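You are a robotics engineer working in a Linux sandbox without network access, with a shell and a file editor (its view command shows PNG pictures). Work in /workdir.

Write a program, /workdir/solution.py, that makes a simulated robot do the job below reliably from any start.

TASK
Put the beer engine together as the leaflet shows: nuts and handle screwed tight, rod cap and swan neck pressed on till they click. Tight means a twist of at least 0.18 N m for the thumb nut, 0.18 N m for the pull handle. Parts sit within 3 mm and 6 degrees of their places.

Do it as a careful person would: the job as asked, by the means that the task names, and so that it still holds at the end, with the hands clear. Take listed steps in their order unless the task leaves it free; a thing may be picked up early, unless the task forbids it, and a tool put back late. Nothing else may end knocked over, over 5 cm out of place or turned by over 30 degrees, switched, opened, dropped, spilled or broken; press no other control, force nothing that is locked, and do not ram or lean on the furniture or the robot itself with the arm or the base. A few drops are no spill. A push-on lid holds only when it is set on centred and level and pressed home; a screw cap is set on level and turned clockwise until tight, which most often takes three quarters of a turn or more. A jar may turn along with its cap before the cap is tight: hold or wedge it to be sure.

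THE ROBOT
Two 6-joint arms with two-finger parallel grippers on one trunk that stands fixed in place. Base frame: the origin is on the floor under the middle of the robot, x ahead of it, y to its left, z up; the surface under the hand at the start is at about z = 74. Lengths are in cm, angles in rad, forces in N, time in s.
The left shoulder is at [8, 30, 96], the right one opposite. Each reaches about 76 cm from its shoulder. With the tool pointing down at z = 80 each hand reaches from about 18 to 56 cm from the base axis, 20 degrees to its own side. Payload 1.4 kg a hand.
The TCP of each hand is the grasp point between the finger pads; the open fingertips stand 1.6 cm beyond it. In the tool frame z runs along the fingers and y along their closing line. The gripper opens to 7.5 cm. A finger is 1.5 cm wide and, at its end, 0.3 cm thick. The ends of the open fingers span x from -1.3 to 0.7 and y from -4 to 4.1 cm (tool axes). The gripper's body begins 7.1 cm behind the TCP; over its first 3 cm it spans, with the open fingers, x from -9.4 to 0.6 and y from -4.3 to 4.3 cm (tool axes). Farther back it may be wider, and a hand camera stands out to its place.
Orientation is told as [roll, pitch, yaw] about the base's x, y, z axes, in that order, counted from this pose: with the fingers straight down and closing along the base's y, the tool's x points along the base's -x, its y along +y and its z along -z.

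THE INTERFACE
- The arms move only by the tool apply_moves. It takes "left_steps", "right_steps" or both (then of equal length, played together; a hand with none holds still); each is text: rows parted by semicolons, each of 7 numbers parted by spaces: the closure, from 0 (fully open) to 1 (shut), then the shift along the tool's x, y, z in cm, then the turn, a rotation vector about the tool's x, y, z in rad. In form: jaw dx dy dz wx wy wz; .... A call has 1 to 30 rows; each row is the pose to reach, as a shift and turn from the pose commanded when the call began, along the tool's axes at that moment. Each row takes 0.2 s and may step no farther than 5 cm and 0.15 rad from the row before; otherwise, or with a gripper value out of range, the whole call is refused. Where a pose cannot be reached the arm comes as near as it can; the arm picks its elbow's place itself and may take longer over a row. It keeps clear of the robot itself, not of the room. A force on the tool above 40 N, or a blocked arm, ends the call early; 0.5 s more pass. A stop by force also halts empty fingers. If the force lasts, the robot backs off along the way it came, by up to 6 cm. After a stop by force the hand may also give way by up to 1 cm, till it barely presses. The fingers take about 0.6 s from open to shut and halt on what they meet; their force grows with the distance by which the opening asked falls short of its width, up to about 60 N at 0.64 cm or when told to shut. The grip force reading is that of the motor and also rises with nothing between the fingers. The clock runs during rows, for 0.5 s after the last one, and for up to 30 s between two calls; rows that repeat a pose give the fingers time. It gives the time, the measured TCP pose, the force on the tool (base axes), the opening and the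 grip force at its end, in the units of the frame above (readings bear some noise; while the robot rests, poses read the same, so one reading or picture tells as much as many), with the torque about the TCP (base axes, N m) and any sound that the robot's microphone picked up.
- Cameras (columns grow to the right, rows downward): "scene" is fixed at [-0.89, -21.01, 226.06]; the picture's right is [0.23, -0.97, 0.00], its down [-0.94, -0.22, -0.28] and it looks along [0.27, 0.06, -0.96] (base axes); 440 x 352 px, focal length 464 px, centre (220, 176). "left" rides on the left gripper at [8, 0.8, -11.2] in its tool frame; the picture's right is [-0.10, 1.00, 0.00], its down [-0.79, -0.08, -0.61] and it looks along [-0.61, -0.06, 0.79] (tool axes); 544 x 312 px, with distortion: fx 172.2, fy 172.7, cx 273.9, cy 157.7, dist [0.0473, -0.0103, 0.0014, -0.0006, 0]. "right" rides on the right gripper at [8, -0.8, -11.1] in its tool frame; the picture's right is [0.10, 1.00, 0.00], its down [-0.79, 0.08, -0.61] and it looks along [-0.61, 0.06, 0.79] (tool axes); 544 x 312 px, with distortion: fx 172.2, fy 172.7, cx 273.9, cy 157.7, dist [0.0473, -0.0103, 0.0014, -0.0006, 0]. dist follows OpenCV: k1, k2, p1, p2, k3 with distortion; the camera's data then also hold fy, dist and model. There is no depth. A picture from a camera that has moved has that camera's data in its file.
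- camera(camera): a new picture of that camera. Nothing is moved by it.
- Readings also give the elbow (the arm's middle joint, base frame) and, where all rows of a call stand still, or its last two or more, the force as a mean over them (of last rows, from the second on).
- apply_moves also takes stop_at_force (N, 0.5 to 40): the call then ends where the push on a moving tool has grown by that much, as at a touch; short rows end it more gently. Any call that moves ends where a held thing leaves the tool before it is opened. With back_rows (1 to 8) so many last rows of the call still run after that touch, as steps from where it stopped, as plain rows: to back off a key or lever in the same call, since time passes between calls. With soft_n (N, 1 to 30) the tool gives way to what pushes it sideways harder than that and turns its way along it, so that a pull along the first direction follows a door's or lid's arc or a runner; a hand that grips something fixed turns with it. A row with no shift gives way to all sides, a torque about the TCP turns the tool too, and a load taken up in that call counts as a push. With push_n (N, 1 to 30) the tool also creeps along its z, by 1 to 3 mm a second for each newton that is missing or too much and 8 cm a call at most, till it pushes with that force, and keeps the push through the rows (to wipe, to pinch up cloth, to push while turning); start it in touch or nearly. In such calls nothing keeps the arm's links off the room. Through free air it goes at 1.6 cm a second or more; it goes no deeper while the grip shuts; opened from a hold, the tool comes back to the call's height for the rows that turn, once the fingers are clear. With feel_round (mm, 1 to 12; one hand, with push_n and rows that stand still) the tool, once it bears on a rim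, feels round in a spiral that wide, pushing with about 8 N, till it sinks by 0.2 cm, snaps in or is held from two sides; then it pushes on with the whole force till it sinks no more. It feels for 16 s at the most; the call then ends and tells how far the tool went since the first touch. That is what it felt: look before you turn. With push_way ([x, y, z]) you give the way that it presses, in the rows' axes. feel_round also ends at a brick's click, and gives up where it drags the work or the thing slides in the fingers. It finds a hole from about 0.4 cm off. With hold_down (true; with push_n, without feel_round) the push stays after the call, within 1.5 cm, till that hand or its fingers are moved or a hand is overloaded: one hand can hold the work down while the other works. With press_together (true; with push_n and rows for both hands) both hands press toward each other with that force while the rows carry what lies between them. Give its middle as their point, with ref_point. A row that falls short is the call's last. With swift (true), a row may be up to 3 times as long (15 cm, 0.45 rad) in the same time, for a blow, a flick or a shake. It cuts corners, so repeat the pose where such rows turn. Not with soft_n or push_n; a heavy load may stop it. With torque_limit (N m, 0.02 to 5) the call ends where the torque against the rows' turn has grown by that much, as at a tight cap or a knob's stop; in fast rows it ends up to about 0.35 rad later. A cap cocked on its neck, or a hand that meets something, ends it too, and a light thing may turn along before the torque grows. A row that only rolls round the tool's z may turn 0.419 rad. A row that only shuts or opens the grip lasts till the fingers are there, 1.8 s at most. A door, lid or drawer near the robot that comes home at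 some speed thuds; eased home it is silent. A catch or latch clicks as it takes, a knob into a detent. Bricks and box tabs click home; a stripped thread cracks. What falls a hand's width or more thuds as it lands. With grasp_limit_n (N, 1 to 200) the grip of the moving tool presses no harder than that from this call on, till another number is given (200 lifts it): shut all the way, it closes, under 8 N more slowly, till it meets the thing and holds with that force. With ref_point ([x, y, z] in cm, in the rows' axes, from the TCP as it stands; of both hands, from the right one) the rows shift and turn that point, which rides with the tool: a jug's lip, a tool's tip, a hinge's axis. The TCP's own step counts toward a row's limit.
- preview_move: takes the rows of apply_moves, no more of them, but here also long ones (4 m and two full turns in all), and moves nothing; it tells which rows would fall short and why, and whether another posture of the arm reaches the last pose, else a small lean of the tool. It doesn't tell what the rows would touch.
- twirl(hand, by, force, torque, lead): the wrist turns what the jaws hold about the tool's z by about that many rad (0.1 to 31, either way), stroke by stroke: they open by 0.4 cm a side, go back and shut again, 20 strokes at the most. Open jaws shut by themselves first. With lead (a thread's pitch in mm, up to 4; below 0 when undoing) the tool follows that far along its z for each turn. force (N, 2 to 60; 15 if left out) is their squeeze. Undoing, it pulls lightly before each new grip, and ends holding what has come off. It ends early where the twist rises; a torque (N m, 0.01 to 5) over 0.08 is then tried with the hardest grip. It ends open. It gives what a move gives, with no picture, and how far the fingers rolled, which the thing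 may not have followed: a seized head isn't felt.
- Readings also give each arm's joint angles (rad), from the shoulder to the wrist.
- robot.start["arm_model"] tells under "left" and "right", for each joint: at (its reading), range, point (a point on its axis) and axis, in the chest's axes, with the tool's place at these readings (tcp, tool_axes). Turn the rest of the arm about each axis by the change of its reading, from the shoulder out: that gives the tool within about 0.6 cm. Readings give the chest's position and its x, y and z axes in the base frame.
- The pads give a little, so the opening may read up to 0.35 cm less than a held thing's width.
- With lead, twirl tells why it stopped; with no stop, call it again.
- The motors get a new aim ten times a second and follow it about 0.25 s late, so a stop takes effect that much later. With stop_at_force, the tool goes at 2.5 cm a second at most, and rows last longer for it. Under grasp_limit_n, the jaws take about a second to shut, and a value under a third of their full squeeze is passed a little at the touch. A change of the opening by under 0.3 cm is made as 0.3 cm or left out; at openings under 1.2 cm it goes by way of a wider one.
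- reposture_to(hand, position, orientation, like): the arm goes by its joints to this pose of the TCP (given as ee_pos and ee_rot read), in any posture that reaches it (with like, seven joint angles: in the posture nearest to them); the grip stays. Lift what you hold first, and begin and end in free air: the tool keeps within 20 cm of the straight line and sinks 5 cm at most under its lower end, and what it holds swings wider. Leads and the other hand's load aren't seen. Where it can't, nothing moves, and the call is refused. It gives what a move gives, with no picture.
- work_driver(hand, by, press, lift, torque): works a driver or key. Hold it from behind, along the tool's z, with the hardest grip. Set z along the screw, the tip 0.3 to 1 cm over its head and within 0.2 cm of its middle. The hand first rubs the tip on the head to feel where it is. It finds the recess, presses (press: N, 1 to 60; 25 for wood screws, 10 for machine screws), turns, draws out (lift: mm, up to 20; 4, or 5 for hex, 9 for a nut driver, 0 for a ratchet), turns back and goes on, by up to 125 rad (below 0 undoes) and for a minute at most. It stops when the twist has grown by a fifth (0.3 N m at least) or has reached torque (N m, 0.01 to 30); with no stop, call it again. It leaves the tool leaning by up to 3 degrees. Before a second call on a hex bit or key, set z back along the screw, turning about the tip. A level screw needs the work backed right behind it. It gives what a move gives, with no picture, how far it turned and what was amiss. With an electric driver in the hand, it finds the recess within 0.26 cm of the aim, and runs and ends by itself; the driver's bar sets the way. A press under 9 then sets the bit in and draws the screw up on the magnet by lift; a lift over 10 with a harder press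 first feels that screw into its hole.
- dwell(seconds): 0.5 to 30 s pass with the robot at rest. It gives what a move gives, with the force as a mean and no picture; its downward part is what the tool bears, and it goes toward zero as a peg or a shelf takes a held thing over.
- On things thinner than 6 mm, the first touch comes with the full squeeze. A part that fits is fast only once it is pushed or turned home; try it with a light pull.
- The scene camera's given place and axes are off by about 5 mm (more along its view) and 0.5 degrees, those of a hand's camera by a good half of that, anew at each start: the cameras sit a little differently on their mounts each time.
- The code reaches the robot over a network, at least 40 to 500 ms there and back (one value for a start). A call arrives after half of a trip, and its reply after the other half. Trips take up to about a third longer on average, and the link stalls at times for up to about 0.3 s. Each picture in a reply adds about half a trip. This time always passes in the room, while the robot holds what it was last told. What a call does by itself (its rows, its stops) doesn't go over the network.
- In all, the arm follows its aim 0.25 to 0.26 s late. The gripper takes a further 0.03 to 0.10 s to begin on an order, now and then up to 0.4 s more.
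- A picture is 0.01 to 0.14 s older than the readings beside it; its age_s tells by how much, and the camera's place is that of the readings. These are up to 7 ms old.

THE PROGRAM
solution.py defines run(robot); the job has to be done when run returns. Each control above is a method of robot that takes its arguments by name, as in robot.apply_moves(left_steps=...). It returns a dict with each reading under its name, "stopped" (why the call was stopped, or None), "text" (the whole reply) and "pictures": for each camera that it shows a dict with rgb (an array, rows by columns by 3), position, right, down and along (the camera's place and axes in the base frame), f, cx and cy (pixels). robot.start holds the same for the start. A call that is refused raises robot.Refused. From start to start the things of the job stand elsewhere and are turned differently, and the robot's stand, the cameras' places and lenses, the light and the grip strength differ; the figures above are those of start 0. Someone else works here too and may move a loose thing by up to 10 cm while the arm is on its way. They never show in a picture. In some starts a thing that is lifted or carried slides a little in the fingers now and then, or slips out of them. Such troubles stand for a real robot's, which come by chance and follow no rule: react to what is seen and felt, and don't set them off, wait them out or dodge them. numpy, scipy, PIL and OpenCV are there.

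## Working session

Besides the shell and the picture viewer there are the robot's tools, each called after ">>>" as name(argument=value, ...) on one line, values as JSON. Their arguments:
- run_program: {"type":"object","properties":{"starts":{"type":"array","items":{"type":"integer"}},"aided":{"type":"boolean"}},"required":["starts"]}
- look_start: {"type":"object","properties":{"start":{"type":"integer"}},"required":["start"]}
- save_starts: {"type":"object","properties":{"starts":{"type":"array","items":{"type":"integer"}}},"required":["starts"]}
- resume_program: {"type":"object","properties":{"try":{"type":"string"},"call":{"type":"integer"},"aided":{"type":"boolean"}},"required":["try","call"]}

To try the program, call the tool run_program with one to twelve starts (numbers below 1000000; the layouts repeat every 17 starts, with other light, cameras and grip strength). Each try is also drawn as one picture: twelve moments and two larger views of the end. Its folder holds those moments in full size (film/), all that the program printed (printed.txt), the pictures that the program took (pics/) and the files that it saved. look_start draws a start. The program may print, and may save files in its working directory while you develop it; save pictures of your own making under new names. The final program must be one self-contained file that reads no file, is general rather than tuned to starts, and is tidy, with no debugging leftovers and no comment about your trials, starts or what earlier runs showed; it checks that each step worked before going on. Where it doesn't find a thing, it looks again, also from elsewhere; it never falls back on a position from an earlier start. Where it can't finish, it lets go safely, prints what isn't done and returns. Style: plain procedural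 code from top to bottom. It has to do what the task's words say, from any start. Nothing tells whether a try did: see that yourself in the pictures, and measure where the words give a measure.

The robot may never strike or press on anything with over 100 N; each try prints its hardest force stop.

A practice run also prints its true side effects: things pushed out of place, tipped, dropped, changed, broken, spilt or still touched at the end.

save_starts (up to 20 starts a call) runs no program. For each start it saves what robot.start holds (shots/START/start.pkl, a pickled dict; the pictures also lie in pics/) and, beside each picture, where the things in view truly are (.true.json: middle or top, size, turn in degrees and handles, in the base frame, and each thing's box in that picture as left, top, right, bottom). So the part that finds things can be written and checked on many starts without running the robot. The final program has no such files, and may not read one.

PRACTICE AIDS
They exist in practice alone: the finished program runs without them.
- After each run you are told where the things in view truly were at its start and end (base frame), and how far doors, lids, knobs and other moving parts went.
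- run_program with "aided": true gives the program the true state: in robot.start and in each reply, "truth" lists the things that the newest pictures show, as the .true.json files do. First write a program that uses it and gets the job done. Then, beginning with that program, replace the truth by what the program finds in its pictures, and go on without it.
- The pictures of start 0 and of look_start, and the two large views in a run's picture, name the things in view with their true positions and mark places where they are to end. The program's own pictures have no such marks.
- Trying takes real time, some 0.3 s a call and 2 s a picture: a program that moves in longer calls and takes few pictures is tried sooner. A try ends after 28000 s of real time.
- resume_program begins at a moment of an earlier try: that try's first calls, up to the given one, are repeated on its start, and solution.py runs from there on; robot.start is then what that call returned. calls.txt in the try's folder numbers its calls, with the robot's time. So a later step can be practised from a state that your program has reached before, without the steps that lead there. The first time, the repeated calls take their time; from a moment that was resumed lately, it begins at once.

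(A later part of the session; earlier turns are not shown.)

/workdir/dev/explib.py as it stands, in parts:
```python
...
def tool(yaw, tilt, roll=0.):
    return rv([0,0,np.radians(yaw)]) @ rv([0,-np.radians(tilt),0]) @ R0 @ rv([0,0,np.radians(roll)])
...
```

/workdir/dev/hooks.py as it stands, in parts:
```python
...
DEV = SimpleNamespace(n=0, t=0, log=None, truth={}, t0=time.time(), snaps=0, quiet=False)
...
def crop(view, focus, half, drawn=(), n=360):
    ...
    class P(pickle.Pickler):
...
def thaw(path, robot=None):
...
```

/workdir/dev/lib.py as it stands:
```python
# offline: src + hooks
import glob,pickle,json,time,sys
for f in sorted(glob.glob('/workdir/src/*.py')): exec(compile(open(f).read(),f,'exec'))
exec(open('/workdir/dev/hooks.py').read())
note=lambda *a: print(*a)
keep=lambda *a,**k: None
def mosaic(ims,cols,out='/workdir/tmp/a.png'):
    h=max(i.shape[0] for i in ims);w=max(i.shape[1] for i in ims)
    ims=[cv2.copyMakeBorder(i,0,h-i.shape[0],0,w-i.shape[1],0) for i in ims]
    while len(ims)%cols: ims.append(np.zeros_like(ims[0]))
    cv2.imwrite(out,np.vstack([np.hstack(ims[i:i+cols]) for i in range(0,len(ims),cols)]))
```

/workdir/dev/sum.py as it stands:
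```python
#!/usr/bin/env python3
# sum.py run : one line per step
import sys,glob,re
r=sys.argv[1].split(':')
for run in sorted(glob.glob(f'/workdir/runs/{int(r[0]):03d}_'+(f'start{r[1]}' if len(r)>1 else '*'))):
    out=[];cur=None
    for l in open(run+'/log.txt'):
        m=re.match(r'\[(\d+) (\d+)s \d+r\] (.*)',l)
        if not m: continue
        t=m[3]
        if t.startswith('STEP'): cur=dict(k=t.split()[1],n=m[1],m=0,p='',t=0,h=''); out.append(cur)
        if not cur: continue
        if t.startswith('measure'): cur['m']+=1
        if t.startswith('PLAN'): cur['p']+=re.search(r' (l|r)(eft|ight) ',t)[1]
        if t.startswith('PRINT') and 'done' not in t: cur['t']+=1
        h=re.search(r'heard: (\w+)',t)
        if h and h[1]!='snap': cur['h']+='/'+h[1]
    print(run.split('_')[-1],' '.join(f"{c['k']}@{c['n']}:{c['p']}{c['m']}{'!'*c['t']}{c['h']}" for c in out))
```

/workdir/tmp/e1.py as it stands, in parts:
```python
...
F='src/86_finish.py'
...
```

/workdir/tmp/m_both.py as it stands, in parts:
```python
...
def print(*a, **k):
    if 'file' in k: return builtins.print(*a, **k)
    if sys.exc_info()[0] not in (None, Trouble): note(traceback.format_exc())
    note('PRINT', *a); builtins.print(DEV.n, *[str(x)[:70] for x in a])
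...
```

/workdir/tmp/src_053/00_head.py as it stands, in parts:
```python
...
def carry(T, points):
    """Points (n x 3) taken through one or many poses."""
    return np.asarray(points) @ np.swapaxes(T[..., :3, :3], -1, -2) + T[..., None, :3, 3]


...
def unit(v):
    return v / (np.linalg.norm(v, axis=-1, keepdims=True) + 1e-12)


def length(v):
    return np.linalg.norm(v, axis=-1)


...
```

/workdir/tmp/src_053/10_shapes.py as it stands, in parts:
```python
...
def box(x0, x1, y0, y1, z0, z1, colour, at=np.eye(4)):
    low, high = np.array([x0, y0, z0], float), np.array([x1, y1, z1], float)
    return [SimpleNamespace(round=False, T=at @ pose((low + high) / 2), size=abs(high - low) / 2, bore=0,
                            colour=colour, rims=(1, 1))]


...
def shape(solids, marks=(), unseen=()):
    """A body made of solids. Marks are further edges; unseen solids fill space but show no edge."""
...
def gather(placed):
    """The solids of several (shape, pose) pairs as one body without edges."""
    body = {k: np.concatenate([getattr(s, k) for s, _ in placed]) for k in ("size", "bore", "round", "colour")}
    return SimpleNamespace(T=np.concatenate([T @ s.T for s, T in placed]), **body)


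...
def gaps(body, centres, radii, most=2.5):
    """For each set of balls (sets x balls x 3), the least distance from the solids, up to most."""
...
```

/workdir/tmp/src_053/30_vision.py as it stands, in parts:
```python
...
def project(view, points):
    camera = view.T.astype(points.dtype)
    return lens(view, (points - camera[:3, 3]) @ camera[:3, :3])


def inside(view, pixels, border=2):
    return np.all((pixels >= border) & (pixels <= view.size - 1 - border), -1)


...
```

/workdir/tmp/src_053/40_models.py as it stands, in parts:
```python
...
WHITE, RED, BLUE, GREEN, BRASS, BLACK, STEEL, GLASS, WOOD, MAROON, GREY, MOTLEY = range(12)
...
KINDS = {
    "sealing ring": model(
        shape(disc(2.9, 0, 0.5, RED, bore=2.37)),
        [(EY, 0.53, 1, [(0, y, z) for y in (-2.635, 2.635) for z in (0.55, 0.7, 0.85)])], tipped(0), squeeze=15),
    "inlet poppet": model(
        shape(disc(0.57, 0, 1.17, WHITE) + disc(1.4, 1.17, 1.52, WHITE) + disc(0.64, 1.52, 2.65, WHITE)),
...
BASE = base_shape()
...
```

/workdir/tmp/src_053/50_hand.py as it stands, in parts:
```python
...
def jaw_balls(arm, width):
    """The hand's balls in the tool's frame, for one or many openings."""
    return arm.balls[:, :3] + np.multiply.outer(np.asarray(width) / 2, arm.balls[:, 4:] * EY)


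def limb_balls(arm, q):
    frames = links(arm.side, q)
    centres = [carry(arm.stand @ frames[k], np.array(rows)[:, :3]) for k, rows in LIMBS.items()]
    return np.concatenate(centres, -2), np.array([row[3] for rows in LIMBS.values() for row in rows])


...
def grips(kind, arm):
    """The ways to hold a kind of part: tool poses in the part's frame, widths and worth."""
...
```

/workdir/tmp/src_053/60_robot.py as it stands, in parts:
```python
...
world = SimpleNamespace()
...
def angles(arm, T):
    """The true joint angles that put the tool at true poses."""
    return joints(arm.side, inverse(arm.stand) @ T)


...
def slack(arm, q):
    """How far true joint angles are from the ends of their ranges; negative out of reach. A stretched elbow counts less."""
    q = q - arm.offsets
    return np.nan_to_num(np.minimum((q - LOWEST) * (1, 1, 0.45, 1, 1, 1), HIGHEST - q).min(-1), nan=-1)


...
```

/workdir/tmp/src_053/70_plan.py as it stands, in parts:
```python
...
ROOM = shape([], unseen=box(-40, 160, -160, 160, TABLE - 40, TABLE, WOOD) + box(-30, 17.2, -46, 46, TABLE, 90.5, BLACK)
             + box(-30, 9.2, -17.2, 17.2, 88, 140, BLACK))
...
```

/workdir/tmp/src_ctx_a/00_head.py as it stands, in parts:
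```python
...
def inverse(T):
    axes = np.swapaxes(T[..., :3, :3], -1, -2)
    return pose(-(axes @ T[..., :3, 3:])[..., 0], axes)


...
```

View /workdir/tmp/a.png

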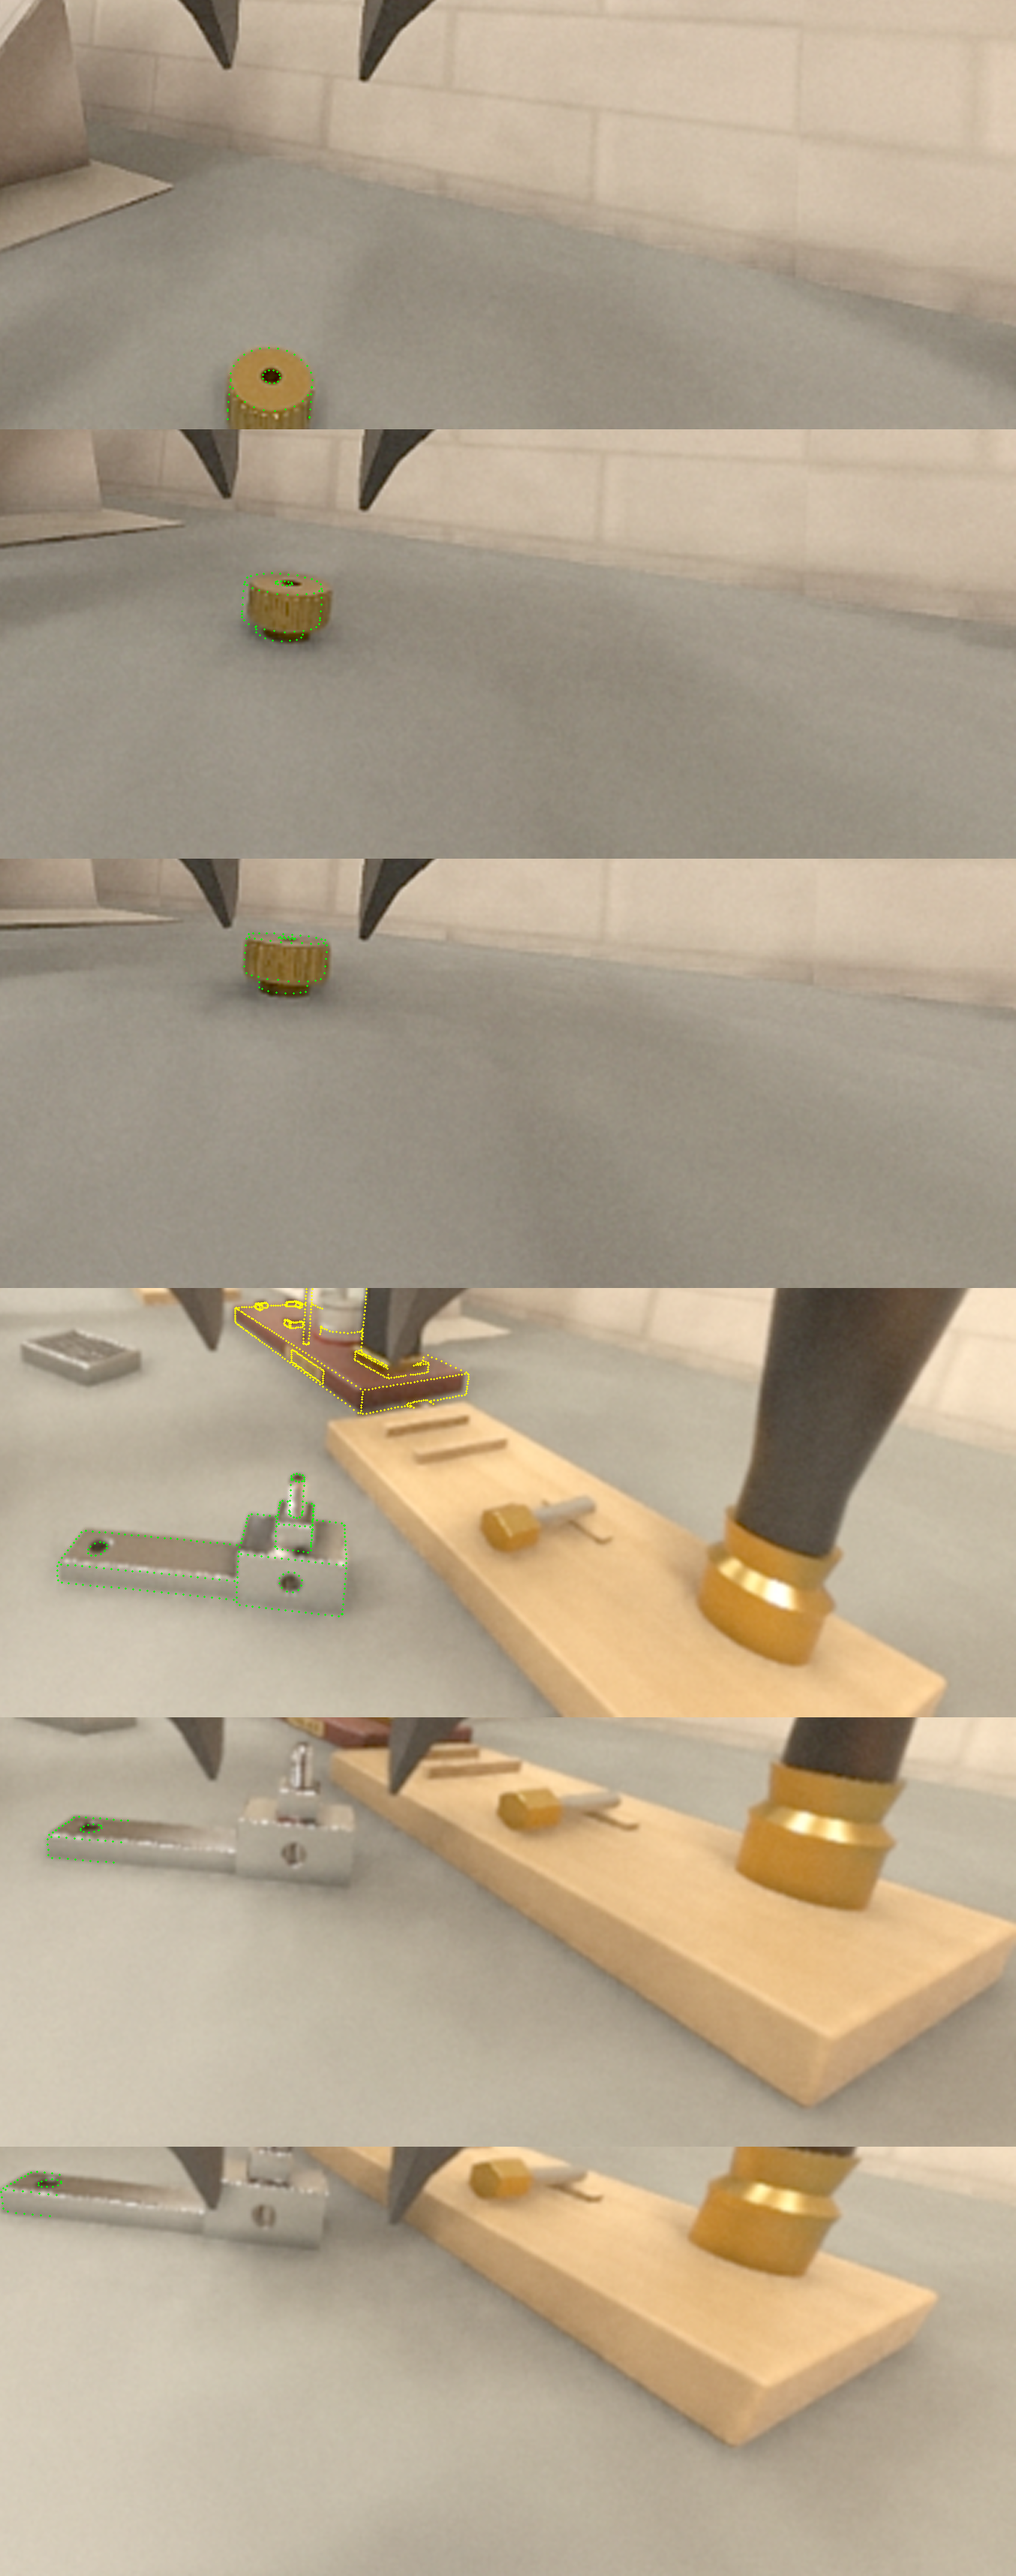

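```bash
cd /workdir && grep "FOUND pump clip\|FOUND rocker\|FOUND peg" runs/053_start47/log.txt; grep -h "AGAIN" runs/053_start47/log.txt | head -1; cat > tmp/cl.py <<'E'
exec(open("/workdir/dev/lib.py").read())
for pat in sys.argv[1:]:
    d=thaw(sorted(glob.glob('runs/'+pat))[0]); part,v=d['part'],d['views'][0]; arm=v.arm
    print(pat,'cam',v.T[:3,3],'tool',v.tool[:3,3],'q',angles(arm,v.tool),'slack',slack(arm,angles(arm,v.tool)))
    q=angles(arm,v.tool[None])
    for name,b,T in [('room',ROOM,np.eye(4)),('base',BASE,world.engine)]+[(t.name,t.shape,t.T) for t in world.things]:
        body=gather([(b,T)]); P=carry(v.tool,jaw_balls(arm,arm.width))
        g=np.array([gaps(body,p[None,None],r,5)[0] for p,r in zip(P,arm.balls[:,3])]); c,r=limb_balls(arm,q)
        g2=gaps(body,c,r,5)[0]
        if min(g.min(),g2)<2.5: print('  ',name,round(g.min(),2),arm.balls[g.argmin()],'limb',round(g2,2))
    print('  ',[(t['name'],t['centre'],t['yaw'],t['tilt']) for n in ('pump clip','peg board') for t in DEV.truth[n]])
E
python3 tmp/cl.py '053_start43/ck/0409_v_sight*' '053_start47/ck/0616_v_sight*' '053_start47/ck/0618_v_sight*' '053_start47/ck/0620_v_sight*'
```

```text
[57 143s 536r] FOUND peg board [ 51.1 -20.2  74. ] tilt 0 yaw -94 merit 0.00 sure True err [ 0.1 -0.3 -1.7] true tilt 0 yaw -94.0
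[57 143s 536r] FOUND pump clip [ 35.  -27.1  78.3] tilt 0 yaw -48 merit 0.36 sure True err [-0.1 -0.4  0.1] true tilt 0 yaw -48.0
[57 143s 536r] FOUND rocker arm [ 35.4 -16.   76.7] tilt 0 yaw -32 merit 0.40 sure True err [-0.1 -0.3  0.1] true tilt 0 yaw -31.0
[661 1358s 2095r] AGAIN rocker arm [ 35.5 -15.9  76.5] tilt 0 yaw -31 merit 0.34 sure True err [ 0.  -0.2 -0.1] true tilt 0 yaw -31.0 placed False
053_start43/ck/0409_v_sight* cam [ 61.66 -26.17  77.01] tool [ 73.73 -20.3   77.  ] q [ 0.09  1.44  0.58  0.19  0.25 -0.18] slack 0.07821745705255186
   room 1.45 [  8.3   -0.83 -11.61   1.5    0.  ] limb 2.85
   peg board 0.26 [  8.3   -0.83 -11.61   1.5    0.  ] limb 5.0
   thumb nut 0.58 [0.33 0.19 1.4  0.19 1.  ] limb 5.0
   [('pump clip', [61.0, -53.8, 78.2], -145.0, 0), ('peg board', [52.4, -29.9, 75.7], -109.0, 0)]
053_start47/ck/0616_v_sight* cam [ 30.3  -32.6   90.13] tool [ 37.12 -20.62  86.6 ] q [ 0.12  0.04  2.35  0.27  0.52 -0.76] slack 0.6510361477621145
   [('pump clip', [33.9, -32.4, 78.2], -37.0, 0), ('peg board', [51.0, -19.9, 75.7], -94.0, 0)]
053_start47/ck/0618_v_sight* cam [ 30.39 -32.66  83.18] tool [ 37.1  -20.65  79.75] q [ 0.12  0.25  2.46 -0.06  0.53 -0.76] slack 0.5352556960014296
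   rocker arm 2.28 [0.33 0.19 1.4  0.19 1.  ] limb 5.0
   [('pump clip', [33.9, -32.4, 78.2], -37.0, 0), ('peg board', [51.0, -19.9, 75.7], -94.0, 0)]
053_start47/ck/0620_v_sight* cam [ 30.74 -32.29  82.13] tool [ 38.04 -21.1   77.33] q [ 0.17  0.35  2.43 -0.12  0.38 -0.72] slack 0.5631166166547703
   room 1.65 [0.33 0.19 1.4  0.19 1.  ] limb 5.0
   rocker arm 0.08 [-0.62  0.19  1.4   0.19  1.  ] limb 5.0
   [('pump clip', [33.9, -32.5, 78.2], -37.0, 0), ('peg board', [51.0, -19.9, 75.7], -94.0, 0)]
```

```bash
cd /workdir && cat > tmp/tf.py <<'E'
import glob,re,sys
import numpy as np
rows=[]
for r in sys.argv[1:]:
  for run in sorted(glob.glob(f'runs/{r}_*')):
    L=open(run+'/log.txt').read().split('\n')
    for i,l in enumerate(L):
        if 'PLAN' in l:
            n=0;F=[]
            for x in L[i+1:i+25]:
                if 'sight' in x: n+=1
                if 'PRINT' in x or 'grasp_limit' in x: break
                if n>=2 and '  . ' in x: F.append(np.array(re.search(r'F \[(.*?)\]',x)[1].split(),float))
            if F: rows.append((max(f[2] for f in F),max(np.hypot(*f[:2]) for f in F),run[5:],l[1:].split()[0],re.search('PLAN (.*?) (left|right)',l)[1],re.search(r'score \S+',l)[0],[f.astype(int).tolist() for f in F]))
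print(len(rows),np.percentile([r[0] for r in rows],[50,90,95,98]),np.percentile([r[1] for r in rows],[50,90,95,98,100]))
for r in sorted(rows)[::-1][:22]: print(*r[2:])
E
python3 tmp/tf.py 053 052 047; cat > tmp/mv.py <<'E'
import glob,pickle,sys,numpy as np
exec(open("/workdir/dev/lib.py").read())
for run,name in [a.split(':') for a in sys.argv[1:]]:
    last=None
    for f in sorted(glob.glob(f'runs/{run}/ck/*before*')+glob.glob(f'runs/{run}/ck/*brought*')+glob.glob(f'runs/{run}/ck/*trouble*')):
        d=thaw(f); t=DEV.truth[name][0]; c=(t['centre'],t['yaw'])
        if c!=last: print(run,name,f.split('/')[-1],c)
        last=c
E
python3 tmp/mv.py '053_start47:pump clip' '053_start40:rod cap' '053_start46:gland bush' '052_start44:pump clip'
```

```text
597 [2.   3.   3.   4.08] [ 2.82842712  5.83095189  7.28010989  8.60232527 10.63014581]
047_start20 773 pivot pin score 0.39 [[-3, 1, 18], [-4, 3, 33], [-4, 1, 11]]
053_start47 614 rocker arm score 0.59 [[-5, 3, 30], [-3, 1, 11]]
052_start44 1000 pump clip score 0.52 [[-2, 6, 28], [0, 2, 13]]
053_start43 403 thumb nut score 0.08 [[-4, -1, 6], [-7, -2, 15], [-6, -2, 20]]
047_start32 185 sealing ring score 0.02 [[-2, -3, 2], [-4, -8, 6]]
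053_start49 874 pivot pin score 0.39 [[-2, 1, 1], [-4, 1, 3], [-7, 2, 6]]
047_start32 1104 pivot pin score 0.41 [[-3, 1, 1], [-3, 1, 2], [-7, 2, 6]]
053_start46 734 pivot pin score 0.39 [[-2, 0, 1], [-5, 0, 6]]
052_start45 721 pivot pin score 0.40 [[-4, 0, 2], [-4, 2, 6]]
053_start42 81 sealing ring score 0.14 [[-2, 1, 1], [-6, 3, 5]]
052_start25 87 sealing ring score 0.14 [[-2, 2, 2], [-2, -3, 2], [-4, -2, 5]]
047_start24 153 sealing ring score 0.18 [[0, 0, 2], [0, 0, 2], [-3, 3, 5]]
047_start17 727 pivot pin score 0.41 [[-2, 0, 1], [-4, 1, 4]]
053_start40 241 cylinder head score 1.06 [[-1, 3, 2], [-2, 3, 4]]
053_start53 715 pivot pin score 0.40 [[-3, -1, 2], [-1, 0, 2], [-2, 0, 4]]
047_start33 966 pivot pin score 0.41 [[-3, 1, 0], [-3, 1, 3], [0, -1, 4]]
053_start51 699 pivot pin score 0.39 [[-3, 0, 2], [1, -1, 2], [0, 1, 4]]
052_start41 739 pivot pin score 0.39 [[-2, 1, 2], [-3, 0, 3], [0, -1, 4]]
052_start22 235 cylinder head score 0.70 [[-1, 0, 4], [-2, -1, 3]]
047_start31 229 pump cylinder score 1.00 [[0, 0, 4], [-2, 1, 2]]
047_start24 1178 pivot pin score 0.40 [[0, 0, 1], [-2, 0, 4]]
053_start40 653 rocker arm score 1.05 [[0, 0, 4], [1, 0, 2]]
053_start47 pump clip 0070_before_0.pkl ([35.1, -26.7, 78.2], -48.0)
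053_start47 pump clip 0385_brought_6.pkl ([33.9, -32.4, 78.2], -37.0)
053_start47 pump clip 0621_trouble.pkl ([33.9, -32.5, 78.2], -36.0)
053_start47 pump clip 0677_brought_8.pkl ([35.5, -32.2, 78.2], -71.0)
053_start40 rod cap 0065_before_0.pkl ([30.3, 35.9, 74.9], -85.0)
053_start40 rod cap 0697_trouble.pkl ([25.6, 43.4, 74.9], -94.0)
053_start40 rod cap 0751_brought_9.pkl ([57.1, 7.5, 92.3], 91.0)
053_start40 rod cap 0767_before_10.pkl ([57.1, 7.4, 89.6], 91.0)
053_start46 gland bush 0064_before_0.pkl ([32.9, 39.7, 75.1], -125.0)
053_start46 gland bush 0540_trouble.pkl ([36.4, 45.9, 75.1], -125.0)
053_start46 gland bush 0595_brought_7.pkl ([57.0, -2.6, 92.8], -141.0)
053_start46 gland bush 0636_before_8.pkl ([57.1, -2.5, 85.5], -140.0)
053_start46 gland bush 0694_before_9.pkl ([57.0, -2.5, 85.5], -140.0)
053_start46 gland bush 0734_before_10.pkl ([57.0, -2.5, 85.5], -135.0)
052_start44 pump clip 0089_before_0.pkl ([31.0, -40.0, 78.2], -123.0)
052_start44 pump clip 0961_trouble.pkl ([26.4, -37.7, 78.2], -119.0)
052_start44 pump clip 1007_trouble.pkl ([25.7, -38.4, 78.5], -118.0)
052_start44 pump clip 1078_brought_13.pkl ([56.0, -6.0, 98.2], -90.0)
052_start44 pump clip 1111_before_14.pkl ([55.8, -6.0, 94.3], -90.0)
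```

```bash
cd /workdir && cat src/72_find.py; sed -n 1,159p src/10_shapes.py | grep -A14 "^def gaps\|^def shape\|^def gather\|^def merge"
```

```text
# ---------------------------------------------------------------- finding things

# How each colour looks against the table, as means and spreads of: log red over green, log blue over
# green, log brightness, and how busy the picture is. Grey is the table itself.
TINTS = np.array([
    [0.03, -0.01, 0.36, 0.6, 0.02, 0.02, 0.24, 0.3],
    [0.90, -0.22, -0.45, 0.8, 0.18, 0.12, 0.35, 0.25],
    [-0.40, 0.50, -0.38, 0.8, 0.15, 0.15, 0.35, 0.25],
    [-0.02, -0.23, -0.40, 0.8, 0.13, 0.1, 0.42, 0.2],
    [0.28, -0.65, -0.60, 0.7, 0.08, 0.2, 0.35, 0.3],
    [0.06, -0.01, -1.10, 0.4, 0.06, 0.06, 0.3, 0.35],
    [0.05, -0.02, -0.28, 0.75, 0.05, 0.04, 0.3, 0.18],
    [-0.04, 0.0, -0.08, 0.25, 0.018, 0.015, 0.2, 0.25],
    [0.21, -0.31, 0.08, 0.4, 0.03, 0.04, 0.25, 0.35],
    [0.51, -0.13, -0.68, 0.4, 0.1, 0.05, 0.2, 0.35],
    [0.0, 0.0, 0.0, 0.1, 0.013, 0.015, 0.15, 0.2],
    [0.1, -0.1, 0.0, 0.4, 0.2, 0.2, 0.6, 0.4]], "f4")
TABLE_GRID = np.array([(x, y, TABLE) for x in np.arange(19, 98, 1.0) for y in np.arange(-74, 74, 1.0)])
DIRECTIONS = unit(np.array([p for p in np.ndindex(6, 6, 6) if {0, 5} & set(p)]) - 2.5)


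def read_colours(views, *without):
    """Notes in each view how far it sees, and for each pixel the chance that something unknown of each colour is there."""
    middle = TABLE_GRID[np.all(np.abs(TABLE_GRID[:, :2] - (52, 0)) < (26, 54), 1)]
    for view in views:
        pixels = np.stack(np.meshgrid(*(np.arange(1.5, n + 2, 4) for n in view.size)), -1)
        rays = cv2.undistortPoints(((pixels - view.centre) / view.focal).reshape(-1, 1, 2), np.eye(3), view.dist)[:, 0]
        known = gather([(cover(view, *without), np.eye(4)), world.table])
        rays = carry(view.T, unit(np.column_stack([rays, np.ones(len(rays))])))
        hits = np.hstack([first_hits(known, view.T[:3, 3], some, 0.2) for some in np.array_split(rays, 20)])
        view.depth = hits.min(0).reshape(pixels.shape[:2]) + 0.4
        behind = np.where(np.isinf(view.depth), MOTLEY, known.colour[hits.argmin(0)].reshape(view.depth.shape))
        behind = behind.repeat(4, 0).repeat(4, 1)[:view.size[1], :view.size[0], None]
        u, v, weight = pixels_of(view, middle + 0.3 * EZ)
        tone = np.log(smoothed(view.rgb))
        tone -= np.median(tone[v, u][weight > 0] if weight.any() else tone[0], 0)
        looks = np.dstack([tone[..., ::2] - tone[..., 1:2], tone.mean(2), cv2.GaussianBlur(length(view.slant), (0, 0), 1.5)])
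        odds = np.dstack([(1 + np.sum(((looks - row[:4]) / row[4:]) ** 2, 2) / 8) ** -6 / row[4:].prod() for row in TINTS])
        explained = (behind == np.arange(len(TINTS))) | (behind == MOTLEY) | (behind != GREY) & (np.arange(len(TINTS)) == STEEL)
        view.odds = (odds / odds.sum(2, keepdims=True) * (255 - 191 * explained.astype("f4")) + 0.5).astype("u1")


def table_top(low, high):
    return shape([], unseen=box(low[0], high[0], low[1], high[1], -2, 0, GREY)), shift(z=TABLE)


def find_table(views):
    """The table's top, as a shape and its pose."""
    grey = sum(likeness(views, TABLE_GRID[:, None] + 0.3 * EZ, [colour]) for colour in (GREY, GLASS))
    grey = cv2.morphologyEx((grey > 0.25).reshape(-1, 148).astype("u1"), cv2.MORPH_OPEN, np.ones((5, 5)))
    low, high = np.percentile(TABLE_GRID[grey.ravel() > 0], [0.5, 99.5], 0)
    return table_top(low - 4, high + 4)


def pixels_of(view, points):
    """The columns and rows of points in a view, and how well it shows them."""
    pixels, far = project(view, points), length(points - view.T[:3, 3])
    u, v = np.moveaxis(np.clip(pixels + 0.5, 0, view.size - 1).astype(int), -1, 0)
    return u, v, inside(view, pixels) * (view.depth[v // 4, u // 4] > far) * view.focal[0] / far


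def likeness(views, points, colours):
    """For each set of points, from 0 to 1, how well the views show the given colours there."""
    votes, seen = 0, 3.0 * len(colours)
    for view in views:
        u, v, weight = pixels_of(view, points)
        votes, seen = votes + np.sum(weight * view.odds[v, u, colours], -1), seen + weight.sum(-1)
    return votes / seen / 255


def sketch(body):
    """Points that fill a shape, their colours, and for each direction some of the edges that show from there."""
    chance, bulk = np.random.default_rng(0), body.size.prod(1) ** 0.7
    solids = chance.choice(len(bulk), 400, p=bulk / bulk.sum())
    points = carry(body.T[solids], chance.uniform(-1, 1, (400, 1, 3)) * body.size[solids, None])[:, 0]
    apart, aspects = distances(body, points), []
    within = np.flatnonzero(apart.min(0) < 0)[:32]
    for eye in 80 * DIRECTIONS:
        places, tangents, real = outline(body, eye)
        shown = np.flatnonzero(real & (first_hits(body, eye, places, -0.02).min(0) > 0.9996))
        aspects.append(np.vstack([(places + along * tangents)[shown[np.arange(48) * len(shown) // 48]] for along in (0, 0.1)]))
    return SimpleNamespace(points=points[within], colours=body.colour[apart.argmin(0)[within]], aspects=np.float32(aspects))


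def appeal(views, drawn, poses, blur):
    """For each pose of a sketch, how its colours stand out from the ground round it, and how well its edges fit."""
    poses = poses.astype("f4")
    spots = carry(poses, drawn.points.astype("f4"))
    outward = (spots - spots.mean(1, keepdims=True))[:, :16] * np.float32([1, 1, 0])
    ground = spots[:, :16] + 0.3 * outward + unit(outward) * (1.2 + 0.6 * length(outward).mean(1))[:, None, None]
    ground[..., 2] = spots[..., 2].min(1, keepdims=True) + 0.2
    shown = np.array([pixels_of(view, spots[:, :4])[2].mean(1) for view in views])
    shown *= shown >= np.sort(shown, 0)[-7:][0]
    sums = np.zeros((2, len(poses)))
    for view, weights in zip(views, shown):
        i = np.flatnonzero(weights)
        sums[0, i] += weights[i] * (likeness([view], spots[i], drawn.colours) - 0.7 * likeness([view], ground[i], drawn.colours[:16]))
        if blur and len(i):
            facing = np.argmax(carry(inverse(poses[i]), [view.T[:3, 3]])[:, 0] @ DIRECTIONS.T, 1)
            points = carry(poses[i], drawn.aspects[facing])
            pixels, further = np.split(project(view, points), 2, 1)
            fitting = agreement(view, pixels, unit(further - pixels)[..., ::-1] * np.float32([1, -1]), blur)
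            sums[1, i] += weights[i] * np.mean(fitting * (pixels_of(view, points[:, :48])[2] > 0), 1)
    return np.maximum(sums / (shown.sum(0) + 3), 0)


def peaks(scores, marks, apart, count):
    """The indices of the best scores, of which each has its marks apart from those of all better ones."""
    chosen, left = [], np.argsort(-scores)[:3000]
    while len(chosen) < count and len(left):
        chosen.append(left[0])
        left = left[length(marks[left] - marks[left[0]]).max(1) > apart]
    return chosen


def guesses(views, thing, grid=TABLE_GRID):
    """The poses of a thing, at rest on the table or on a slab, that suit the views best."""
    drawn, around, chance = sketch(thing.shape), gather(scenery(thing)), np.random.default_rng(0)
    slabs = subset(around, around.size[:, :2].min(1) > 5)
    rests = thing.kind.rests if thing.kind else np.eye(4)[None]
    rests = pose(-carry(rests, drawn.points).mean(1) * (1, 1, 0)) @ rests
    size = drawn.points.std(0).max()
    probes = [(0, 0, 0), (0, 0, 3), (0 if thing.kind and len(thing.kind.spins) > 2 else 3, 0, 0)]
    places, yaws, resting = grid, chance.uniform(0, 7, len(grid)), np.maximum(chance.integers(-2, len(rests), len(grid)), 0)
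    for blur, count, reach, swing in ((0, 150, 0.5, 9), (2.5, 150, 0.4, 0.9), (2, 100, 0.4, 0.5), (1.5, 50, 0.25, 0.25),
                                      (1, 20, 0.12, 0.1), (0.7, 6, 0, 0)):
        poses = pose(places + np.outer(gaps(slabs, places[:, None] + EZ, 0) < 0, 2.03 * EZ)) @ spin(EZ, yaws) @ rests[resting]
        colour, edges = appeal(views, drawn, poses, blur)
        buried = gaps(around, carry(poses, drawn.points[:10]).reshape(-1, 1, 3), 0, 0.1).reshape(-1, 10) < 0.05
        merit = (colour + 0.02) ** 0.6 * (edges + 0.03) * np.where(resting, 0.8, 1) * (0.5 - buried.mean(1))
        best = peaks(merit, carry(poses, probes) if blur else places[:, None], 0.9 + 0.15 * size, count)
        parents = np.resize(best, 1500 + 20 * count)
        new = np.arange(len(parents)) >= len(best)
        places = places[parents] + chance.normal(0, reach * (0.7 + 0.2 * size), (len(new), 3)) * np.outer(new, (1, 1, 0))
        yaws = yaws[parents] + new * chance.normal(0, swing / max(size, 1), len(new))
        resting = np.where(new & (chance.random(len(new)) < (0.1 if blur else 0.6)), chance.integers(len(rests), size=len(new)),
                           resting[parents])
    return poses[best]


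def examine(views, thing, poses, play=(0.3, 0.3, 0.1, 0, 0, 0.08)):
    """Fits a thing near each of the poses, best first. The merit tells how well edges and colours bear a fit out."""
    drawn, fits = sketch(thing.shape), []
    for T in poses:
        points = carry(T, drawn.points)
        near = sorted(views, key=lambda view: -pixels_of(view, points)[2].mean())[:6]
        found = fit([(view, cover(view, thing)) for view in near], thing.shape, T, pose(points.mean(0)), play, 3)
        found.colour = appeal(near, drawn, found.T[None], 0)[0, 0]
        found.merit = found.score * min(4 * found.colour + 0.1, 1.3) ** 0.3
        fits.append(found)
    return sorted(fits, key=lambda found: -found.merit)
def shape(solids, marks=(), unseen=()):
    """A body made of solids. Marks are further edges; unseen solids fill space but show no edge."""
    edges = [e for s in solids for e in solid_edges(s)] + list(marks)
    flanks = [solid_flanks(s) for s in solids if s.round]
    every = list(solids) + list(unseen)
    return SimpleNamespace(
        edges=np.vstack(edges + [np.zeros((0, 6))]), flanks=np.vstack(flanks + [np.zeros((0, 8))]),
        T=np.array([s.T for s in every]), size=np.array([s.size for s in every]),
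        bore=np.array([s.bore for s in every], float), round=np.array([s.round for s in every]),
        colour=np.array([s.colour for s in every]))


def gather(placed):
    """The solids of several (shape, pose) pairs as one body without edges."""
    body = {k: np.concatenate([getattr(s, k) for s, _ in placed]) for k in ("size", "bore", "round", "colour")}
    return SimpleNamespace(T=np.concatenate([T @ s.T for s, T in placed]), **body)


def merge(placed):
    """Several (shape, pose) pairs as one shape."""
    body = gather(placed)
    body.edges, body.flanks = (np.vstack([np.hstack([carry(T, rows[:, :3]), rows[:, 3:6] @ T[:3, :3].T, rows[:, 6:]])
                                          for rows, T in ((getattr(s, k), T) for s, T in placed)]) for k in ("edges", "flanks"))
    return body


def subset(body, keep):
    return SimpleNamespace(**{k: getattr(body, k)[keep] for k in ("T", "size", "bore", "round", "colour")})


def distances(body, points):
    """Signed distance of each point (n x 3) from each solid, as solids x n."""
    q = np.abs((points.astype("f4") - body.T[:, None, :3, 3].astype("f4")) @ body.T[:, :3, :3].astype("f4"))
--
def gaps(body, centres, radii, most=2.5):
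    """For each set of balls (sets x balls x 3), the least distance from the solids, up to most."""
    flat = centres.reshape(-1, 3).astype("f4")
    radii = np.broadcast_to(radii, centres.shape[:-1]).ravel().astype("f4")
    least, columns, reach = np.full(len(flat), most, "f4"), flat.T.copy(), radii + np.float32(most)
    half = np.where(body.round[:, None], np.maximum(body.size, body.size[:, [1, 0, 2]]), body.size)
    half, middle = (np.abs(body.T[:, :3, :3]) @ half[..., None])[..., 0].astype("f4"), body.T[:, :3, 3].astype("f4")
    low, high = (columns - reach).min(1, initial=1e3), (columns + reach).max(1, initial=-1e3)
    for i in np.flatnonzero(np.all((middle + half > low) & (middle - half < high), 1)):
        near = np.flatnonzero(np.abs(columns[2] - middle[i, 2]) - reach < half[i, 2])
        for axis in (1, 0):
            near = near[np.abs(columns[axis, near] - middle[i, axis]) - reach[near] < half[i, axis]]
        if len(near):
            least[near] = np.minimum(least[near], distances(subset(body, [i]), flat[near])[0] - radii[near])
    return least.reshape(centres.shape[:-1]).min(-1)
```

```bash
cd /workdir && grep -H "PRINT.*not where it was" runs/*/log.txt | sed 's/runs.//; s/.log.txt.*PRINT//; s/: the.*//' | sort | uniq -c | awk '{printf "%s %s %s x%s; ", $2,$3,$4,$1}'; echo; ls -d runs/* | wc -l; python3 - <<'E'
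exec(open("/workdir/dev/lib.py").read())
d=thaw(glob.glob('runs/053_start46/ck/*before_12*')[0])
print(len(grips(KINDS['swan neck'],world.arms[0])[0]))
E
```

```text
036_start12 inlet poppet x1; 038_start3 pump cylinder x1; 039_start12 inlet poppet x1; 047_start17 pump cylinder x1; 047_start27 thumb nut x1; 047_start31 gland bush x1; 047_start31 pivot pin x1; 047_start31 pump cylinder x2; 047_start32 pull handle x1; 047_start32 pump cylinder x1; 047_start33 piston  x1; 052_start25 pump cylinder x2; 052_start30 gland bush x1; 052_start41 pump cylinder x1; 052_start44 pump clip x1; 052_start48 drip catcher x1; 053_start40 rod cap x1; 053_start43 thumb nut x1; 053_start46 gland bush x1; 
109
0
```

```bash
cd /workdir && python3 tmp/mv.py '047_start32:pull handle' '047_start32:peg board' '047_start31:pivot pin' '047_start31:peg board' '052_start30:peg board' | cut -c1-100; python3 dev/lg.py 53:49 372 400 | cut -c1-130;  python3 dev/lg.py 53:49 874 916 | cut -c1-130
```

```text
047_start32 pull handle 0078_before_0.pkl ([60.4, -53.7, 85.5], -89.0)
047_start32 pull handle 1362_trouble.pkl ([59.2, -56.4, 85.6], -93.0)
047_start32 pull handle 1415_brought_14.pkl ([62.3, -20.6, 104.1], -16.0)
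047_start32 peg board 0078_before_0.pkl ([58.2, -46.2, 75.7], -89.0)
047_start32 peg board 1120_brought_10.pkl ([58.3, -46.2, 75.7], -89.0)
047_start32 peg board 1362_trouble.pkl ([58.1, -48.0, 75.7], -94.0)
047_start32 peg board 1415_brought_14.pkl ([57.1, -48.6, 75.7], -98.0)
047_start31 pivot pin 0070_before_0.pkl ([53.8, -23.0, 76.8], -90.0)
047_start31 pivot pin 1751_brought_10.pkl ([55.4, -0.9, 88.5], -92.0)
047_start31 pivot pin 1780_before_11.pkl ([61.3, -1.0, 88.8], -90.0)
047_start31 peg board 0070_before_0.pkl ([55.0, -21.5, 75.7], -90.0)
052_start30 peg board 0070_before_0.pkl ([51.0, -19.9, 75.7], -94.0)
052_start30 peg board 0973_trouble.pkl ([51.0, -20.0, 75.7], -95.0)
052_start30 peg board 1027_brought_14.pkl ([48.9, -21.0, 75.7], -104.0)
== 053_start49
380 m [.16 -.09 11.95] z[.8 5.4] yaw0.9 sc [.48 .68 .4 .24] e-t [.15 -.08 .26] tt 8 z [84.9, 89.2] 
386 m [.16 -.21 11.89] z[-.7 7.4] yaw1.0 sc [.47 .39 .35 .34] e-t [.07 -.04 .06] tt 8 z [85.0, 89.1] 
389 m [.13 .01 12.27] z[-.9 1.9] yaw0.8 sc [.5 .39 .37 .36] e-t [.06 -.01 .03] tt 2 z [85.9, 89.0] 
392 m [. .02 12.09] z[-1.1 .8] yaw-.0 sc [.49 .38 .34 .36] e-t [.07 .02 .15] tt 1 z [85.8, 88.7] 
392 PRINT cylinder head: the cylinder head has turned in the hand
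394 load .39 [187] e-t [.22 .05 .27] tt 1 z [92.8, 95.6]
397 load .37 [193] e-t [-. -.09 .31] tt 2 z [90.4, 93.4]
399 INHAND cylinder head [-.55 -.08 -.42] [.7 17.3 -3.1]
399 m [.08 -.32 16.75] z[-.8 1.2] yaw0.2 sc [.57 .34 .32 .41] e-t [.04 -.07 .12] tt 2 z [90.4, 93.4] 
ValueError: attempt to get argmax of an empty sequence
ValueError: attempt to get argmax of an empty sequence
ValueError: attempt to get argmax of an empty sequence
ValueError: attempt to get argmax of an empty sequence
ValueError: attempt to get argmax of an empty sequence
ValueError: attempt to get argmax of an empty sequence
ValueError: attempt to get argmax of an empty sequence
ValueError: attempt to get argmax of an empty sequence
ValueError: attempt to get argmax of an empty sequence
== 053_start49
874 CHECK rod cap [.01 -.03 14.59] z[-.1 .] yaw-.0 sc [.32 .28] e-t [.07 .12 -.16] tt 1 z [88.7, 90.5]
874 STEP 10 pivot pin (366, 175)
874 PLAN pivot pin right score .39 final True width 1.64 tilt 67 az 46 G [.82 . 6.62]
885 load .04 [28] e-t [.52 -.31 .46] tt 89 z [77.8, 79.4]
888 load .27 [52] e-t [.7 -.64 .23] tt 89 z [87.3, 89.7]
890 INHAND pivot pin [-.15 -.05 -.18] [.3 -12.2 .3]
890 m [8.87 -3.87 14.92] z[-10.7 -56.] yaw-13.9 sc [.43 .26 .38 .2] e-t [.72 -.25 .13] tt 89 z [87.3, 89.7] 
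893 m [8.67 -2.28 14.7] z[-.5 -57.3] yaw-.5 sc [.38 .17 .37 .2] e-t [.74 -.2 .] tt 83 z [87.2, 90.2] 
896 m [8.53 -2.34 14.71] z[.3 -57.3] yaw0.3 sc [.38 .14 .38 .2] e-t [.79 -.1 .01] tt 84 z [87.2, 90.3] 
903 m [8.4 -1.22 14.45] z[.4 -57.3] yaw1.1 sc [.38 .13 .36 .19] e-t [.8 -.08 -.09] tt 83 z [87.1, 90.2] 
907 m [8.35 -1.18 14.42] z[.6 -57.3] yaw1.3 sc [.4 .14 .37 .2] e-t [.84 -.14 -.11] tt 83 z [87.1, 90.2] 
912 m [8.42 -1.03 14.4] z[.9 -57.3] yaw1.7 sc [.41 .2 .38 .24] e-t [.99 -.13 -.13] tt 83 z [87.1, 90.2] 
914  . r 2 at [11.88 -2.84 16.75] F [0 -1 0] w .0  the held thing left the tool  the held thing left the tool
914 PRINT pivot pin: the pivot pin slipped out of the hand
ValueError: attempt to get argmax of an empty sequence
ValueError: attempt to get argmax of an empty sequence
ValueError: attempt to get argmax of an empty sequence
ValueError: attempt to get argmax of an empty sequence
ValueError: attempt to get argmax of an empty sequence
ValueError: attempt to get argmax of an empty sequence
ValueError: attempt to get argmax of an empty sequence
ValueError: attempt to get argmax of an empty sequence
ValueError: attempt to get argmax of an empty sequence
```

```bash
cd /workdir && python3 dev/lg.py 53:50 402 440 | cut -c1-130;  python3 dev/lg.py 53:50 664 680 all | cut -c1-130; python3 dev/sum.py 53 | sed 's/ 12@.*//' | cut -c6-
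```

```text
== 053_start50
408 load .39 [49] e-t [.2 -.54 .13] tt 0 z [76.3, 77.9]
411 load .40 [47] e-t [.3 -.31 .1] tt 1 z [87.9, 89.5]
413 INHAND thumb nut [-.01 .01 -.04] [-.1 -.5 .1]
413 m [.05 -4.68 13.87] z[-.3 .5] yaw124.8 sc [.45 .38 .37 .22] e-t [.21 -.21 -.04] tt 1 z [87.9, 89.5] 
416 m [-.02 -4.3 12.48] z[-5.8 8.7] yaw124.8 sc [.48 .38 .36 .26] e-t [.5 -.06 -.44] tt 1 z [86.9, 88.5] 
419 m [-.13 -4.27 12.76] z[-.1 .3] yaw125.2 sc [.49 .42 .36 .18] e-t [.61 .07 -.35] tt 10 z [86.9, 89.0] 
422 m [-.04 -4.25 12.92] z[-.1 .4] yaw125.1 sc [.49 .43 .35 .18] e-t [.64 .08 -.39] tt 10 z [87.0, 89.2] 
422 PRINT thumb nut: the thumb nut has turned in the hand
424 load .42 [49] e-t [.67 .22 -.26] tt 10 z [89.0, 91.1]
427 load .44 [49] e-t [.69 .13 -.17] tt 9 z [87.8, 89.9]
429 INHAND thumb nut [-.2 .01 .28] [-.1 .1 .1]
429 m [.1 -4.67 13.98] z[4. -7.2] yaw120.6 sc [.44 .48 .36 .14] e-t [.51 -.02 -.14] tt 9 z [87.8, 89.9] 
432 m [-.02 -4.48 12.91] z[-.1 .3] yaw119.9 sc [.47 .41 .36 .1] e-t [.51 -.04 -.1] tt 0 z [87.0, 88.6] 
435 m [-.06 -4.32 12.9] z[-.1 .3] yaw119.9 sc [.47 .37 .36 .09] e-t [.46 . -.11] tt 0 z [87.0, 88.6] 
ValueError: attempt to get argmax of an empty sequence
ValueError: attempt to get argmax of an empty sequence
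ValueError: attempt to get argmax of an empty sequence
== 053_start50
664 sight .43 [279] stand [.11 .25 -.07] e-t [.14 -.73 .1] tt 0 z [74.0, 79.1]
665  . r 3 at [37.62 -30.07 6.37] F [0 0 1] w 3.8 
666  . r 1 at [37.65 -29.98 6.17] F [-2 3 1] w 3.8 
667 sight .48 [270] stand [.23 .26 -.14] e-t [.09 -.73 .1] tt 0 z [74.0, 79.1]
668  . r 4 at [37.69 -29.87 3.49] F [0 0 1] w 3.8 
669 sight .44 [265] stand [.26 .24 -.12] e-t [.08 -.72 .1] tt 0 z [74.0, 79.1]
670  . r 3 at [37.79 -30.01 2.55] F [0 0 2] w 3.8 
671  . r 1 {'grasp_limit_n': 55} at [37.78 -30.01 2.53] F [0 1 0] w 2.38 
672  . r 3 at [37.82 -30. 4.95] F [3 -2 -4] w 2.38 
673 load .48 [236] e-t [.05 -.78 .11] tt 0 z [76.3, 81.5]
674  . r 19 at [26.46 -26.13 9.22] F [1 0 0] w .0 stopped in row 5 (right hand): the held thing left the tool; the commanded pose 
674 PRINT rocker arm: the right arm stopped in row 5 (right hand): the held thing left the tool; the commanded pose is now the mea
675  . l 14 at [-52.23 -35.43 31.72] F [0 0 0] w 7.5 
676  . r 7 at [26.3 -36.35 31.85] F [0 0 -2] w .0 
677  . l 5 at [-52.22 -27.04 27.29] F [-4 0 -1] w 7.5 
679  . l 6 at [-37.55 -36.38 27.2] F [2 -1 2] w 7.5 
ValueError: attempt to get argmax of an empty sequence
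ValueError: attempt to get argmax of an empty sequence
ValueError: attempt to get argmax of an empty sequence
35 0@70:l3 1@100:l5 2@137:l5 3@174:l6 4@220:l8 5@273:l5 6@346:l5 7@532:l10 8@590:rl6 9@650:l4 10@681:r6 11@731:l6
38 0@72:l3 1@105:l4 2@139:l6 3@179:l7 4@237:l10 5@297:l6 6@378:r5 7@605:l11 8@668:r4 9@705:l5 10@743:r5 11@784:l10
39 0@70:l4 1@108:l5 2@144:l4 3@180:l6 4@229:r7 5@282:r5 6@364:l6 7@578:r11 8@644:rr6 9@703:r6 10@742:r5 11@785:l5
40 0@65:l3 1@100:l4 2@137:l5 3@176:l6 4@223:rl7 5@292:l6 6@373:l11 7@580:l13 8@653:r5 9@693:ll4! 10@767:r12 11@840:l5
42 0@64:rl3 1@115:l5 2@154:l4 3@191:l8 4@254:r9 5@312:l4 6@392:l5 7@612:l10 8@675:rr13 9@770:l5 10@808:r6 11@852:l5
43 0@78:r5 1@118:l5 2@157:l6 3@199:r6 4@248:rr8 5@320:r6 6@403:rr0!!!!!!!!!!/thud
46 0@64:l5 1@104:l5 2@140:l4 3@175:r5 4@221:r9 5@276:r6 6@349:r6 7@534:ll10! 8@636:r10 9@694:l6 10@734:r21 11@842:l5
47 0@70:l3 1@111:l4 2@144:l6 3@187:l7 4@243:l7 5@294:l4 6@369:r5 7@555:l10 8@614:rr5! 9@701:l5 10@737:r5 11@778:l5
49 0@86:r3 1@142:l6 2@185:l6 3@224:r6 4@274:r33! 5@437:r6 6@526:r5 7@691:lr12 8@777:rr6 9@834:r6 10@874:rr11! 11@1002:l7
50 0@78:r4 1@110:l4 2@145:r5 3@183:r7 4@241:rr7 5@309:r6 6@398:r9! 7@601:r10 8@662:rrr6! 9@770:r6 10@806:r6 11@851:l4
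51 0@71:r5 1@109:l4 2@145:l6 3@186:r5 4@232:rr9 5@304:r6 6@397:r4 7@549:l12 8@623:r6 9@667:r4 10@699:r7 11@750:l5
53 0@91:l4 1@128:l4 2@164:l6 3@207:l5 4@251:l7 5@302:l6 6@376:l5 7@536:l16 8@621:rl6 9@682:l4 10@715:r7 11@769:l5
```

```bash
cd /workdir && cat > tmp/cam.py <<'E'
exec(open("/workdir/dev/lib.py").read())
c=[]
for f in sorted(glob.glob('runs/053_start4[0267]/ck/*_v_measure*'))[::3]:
    d=thaw(f); a,b=d['views']; P=a.T[:3,3]; px=project(b,P[None])[0]
    if inside(b,px,40) and px[1]<170: c.append((length(P-b.T[:3,3]),f,unit(carry(inverse(a.T),[b.T[:3,3]])[0])))
c.sort(key=lambda x:x[0]); ch=[]
for x in c:
    if all(length(x[2]-y[2])>.45 for y in ch): ch.append(x)
ims=[]
for r,f,u in ch[:4]:
    d=thaw(f); a,b=d['views']; print(round(r),f[5:],u)
    ims.append(crop(b,a.T[:3,3],6,[(shape(box(-1.1,1.1,-1.1,1.1,-2.2,-.2,BLACK)),a.T,None)],400))
cv2.imwrite('tmp/a.png',np.hstack(ims))
E
OMP_NUM_THREADS=1 python3 tmp/cam.py
```

```text
29 053_start40/ck/0328_v_measure_thumb_nut.pkl [-0.98  0.07  0.17]
30 053_start46/ck/0084_v_measure_sealing_ring.pkl [-0.79  0.35  0.51]
38 053_start47/ck/0164_v_measure_pump_cylinder.pkl [-0.71  0.69  0.16]
40 053_start47/ck/0388_v_measure_thumb_nut.pkl [0.32 0.38 0.87]
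```

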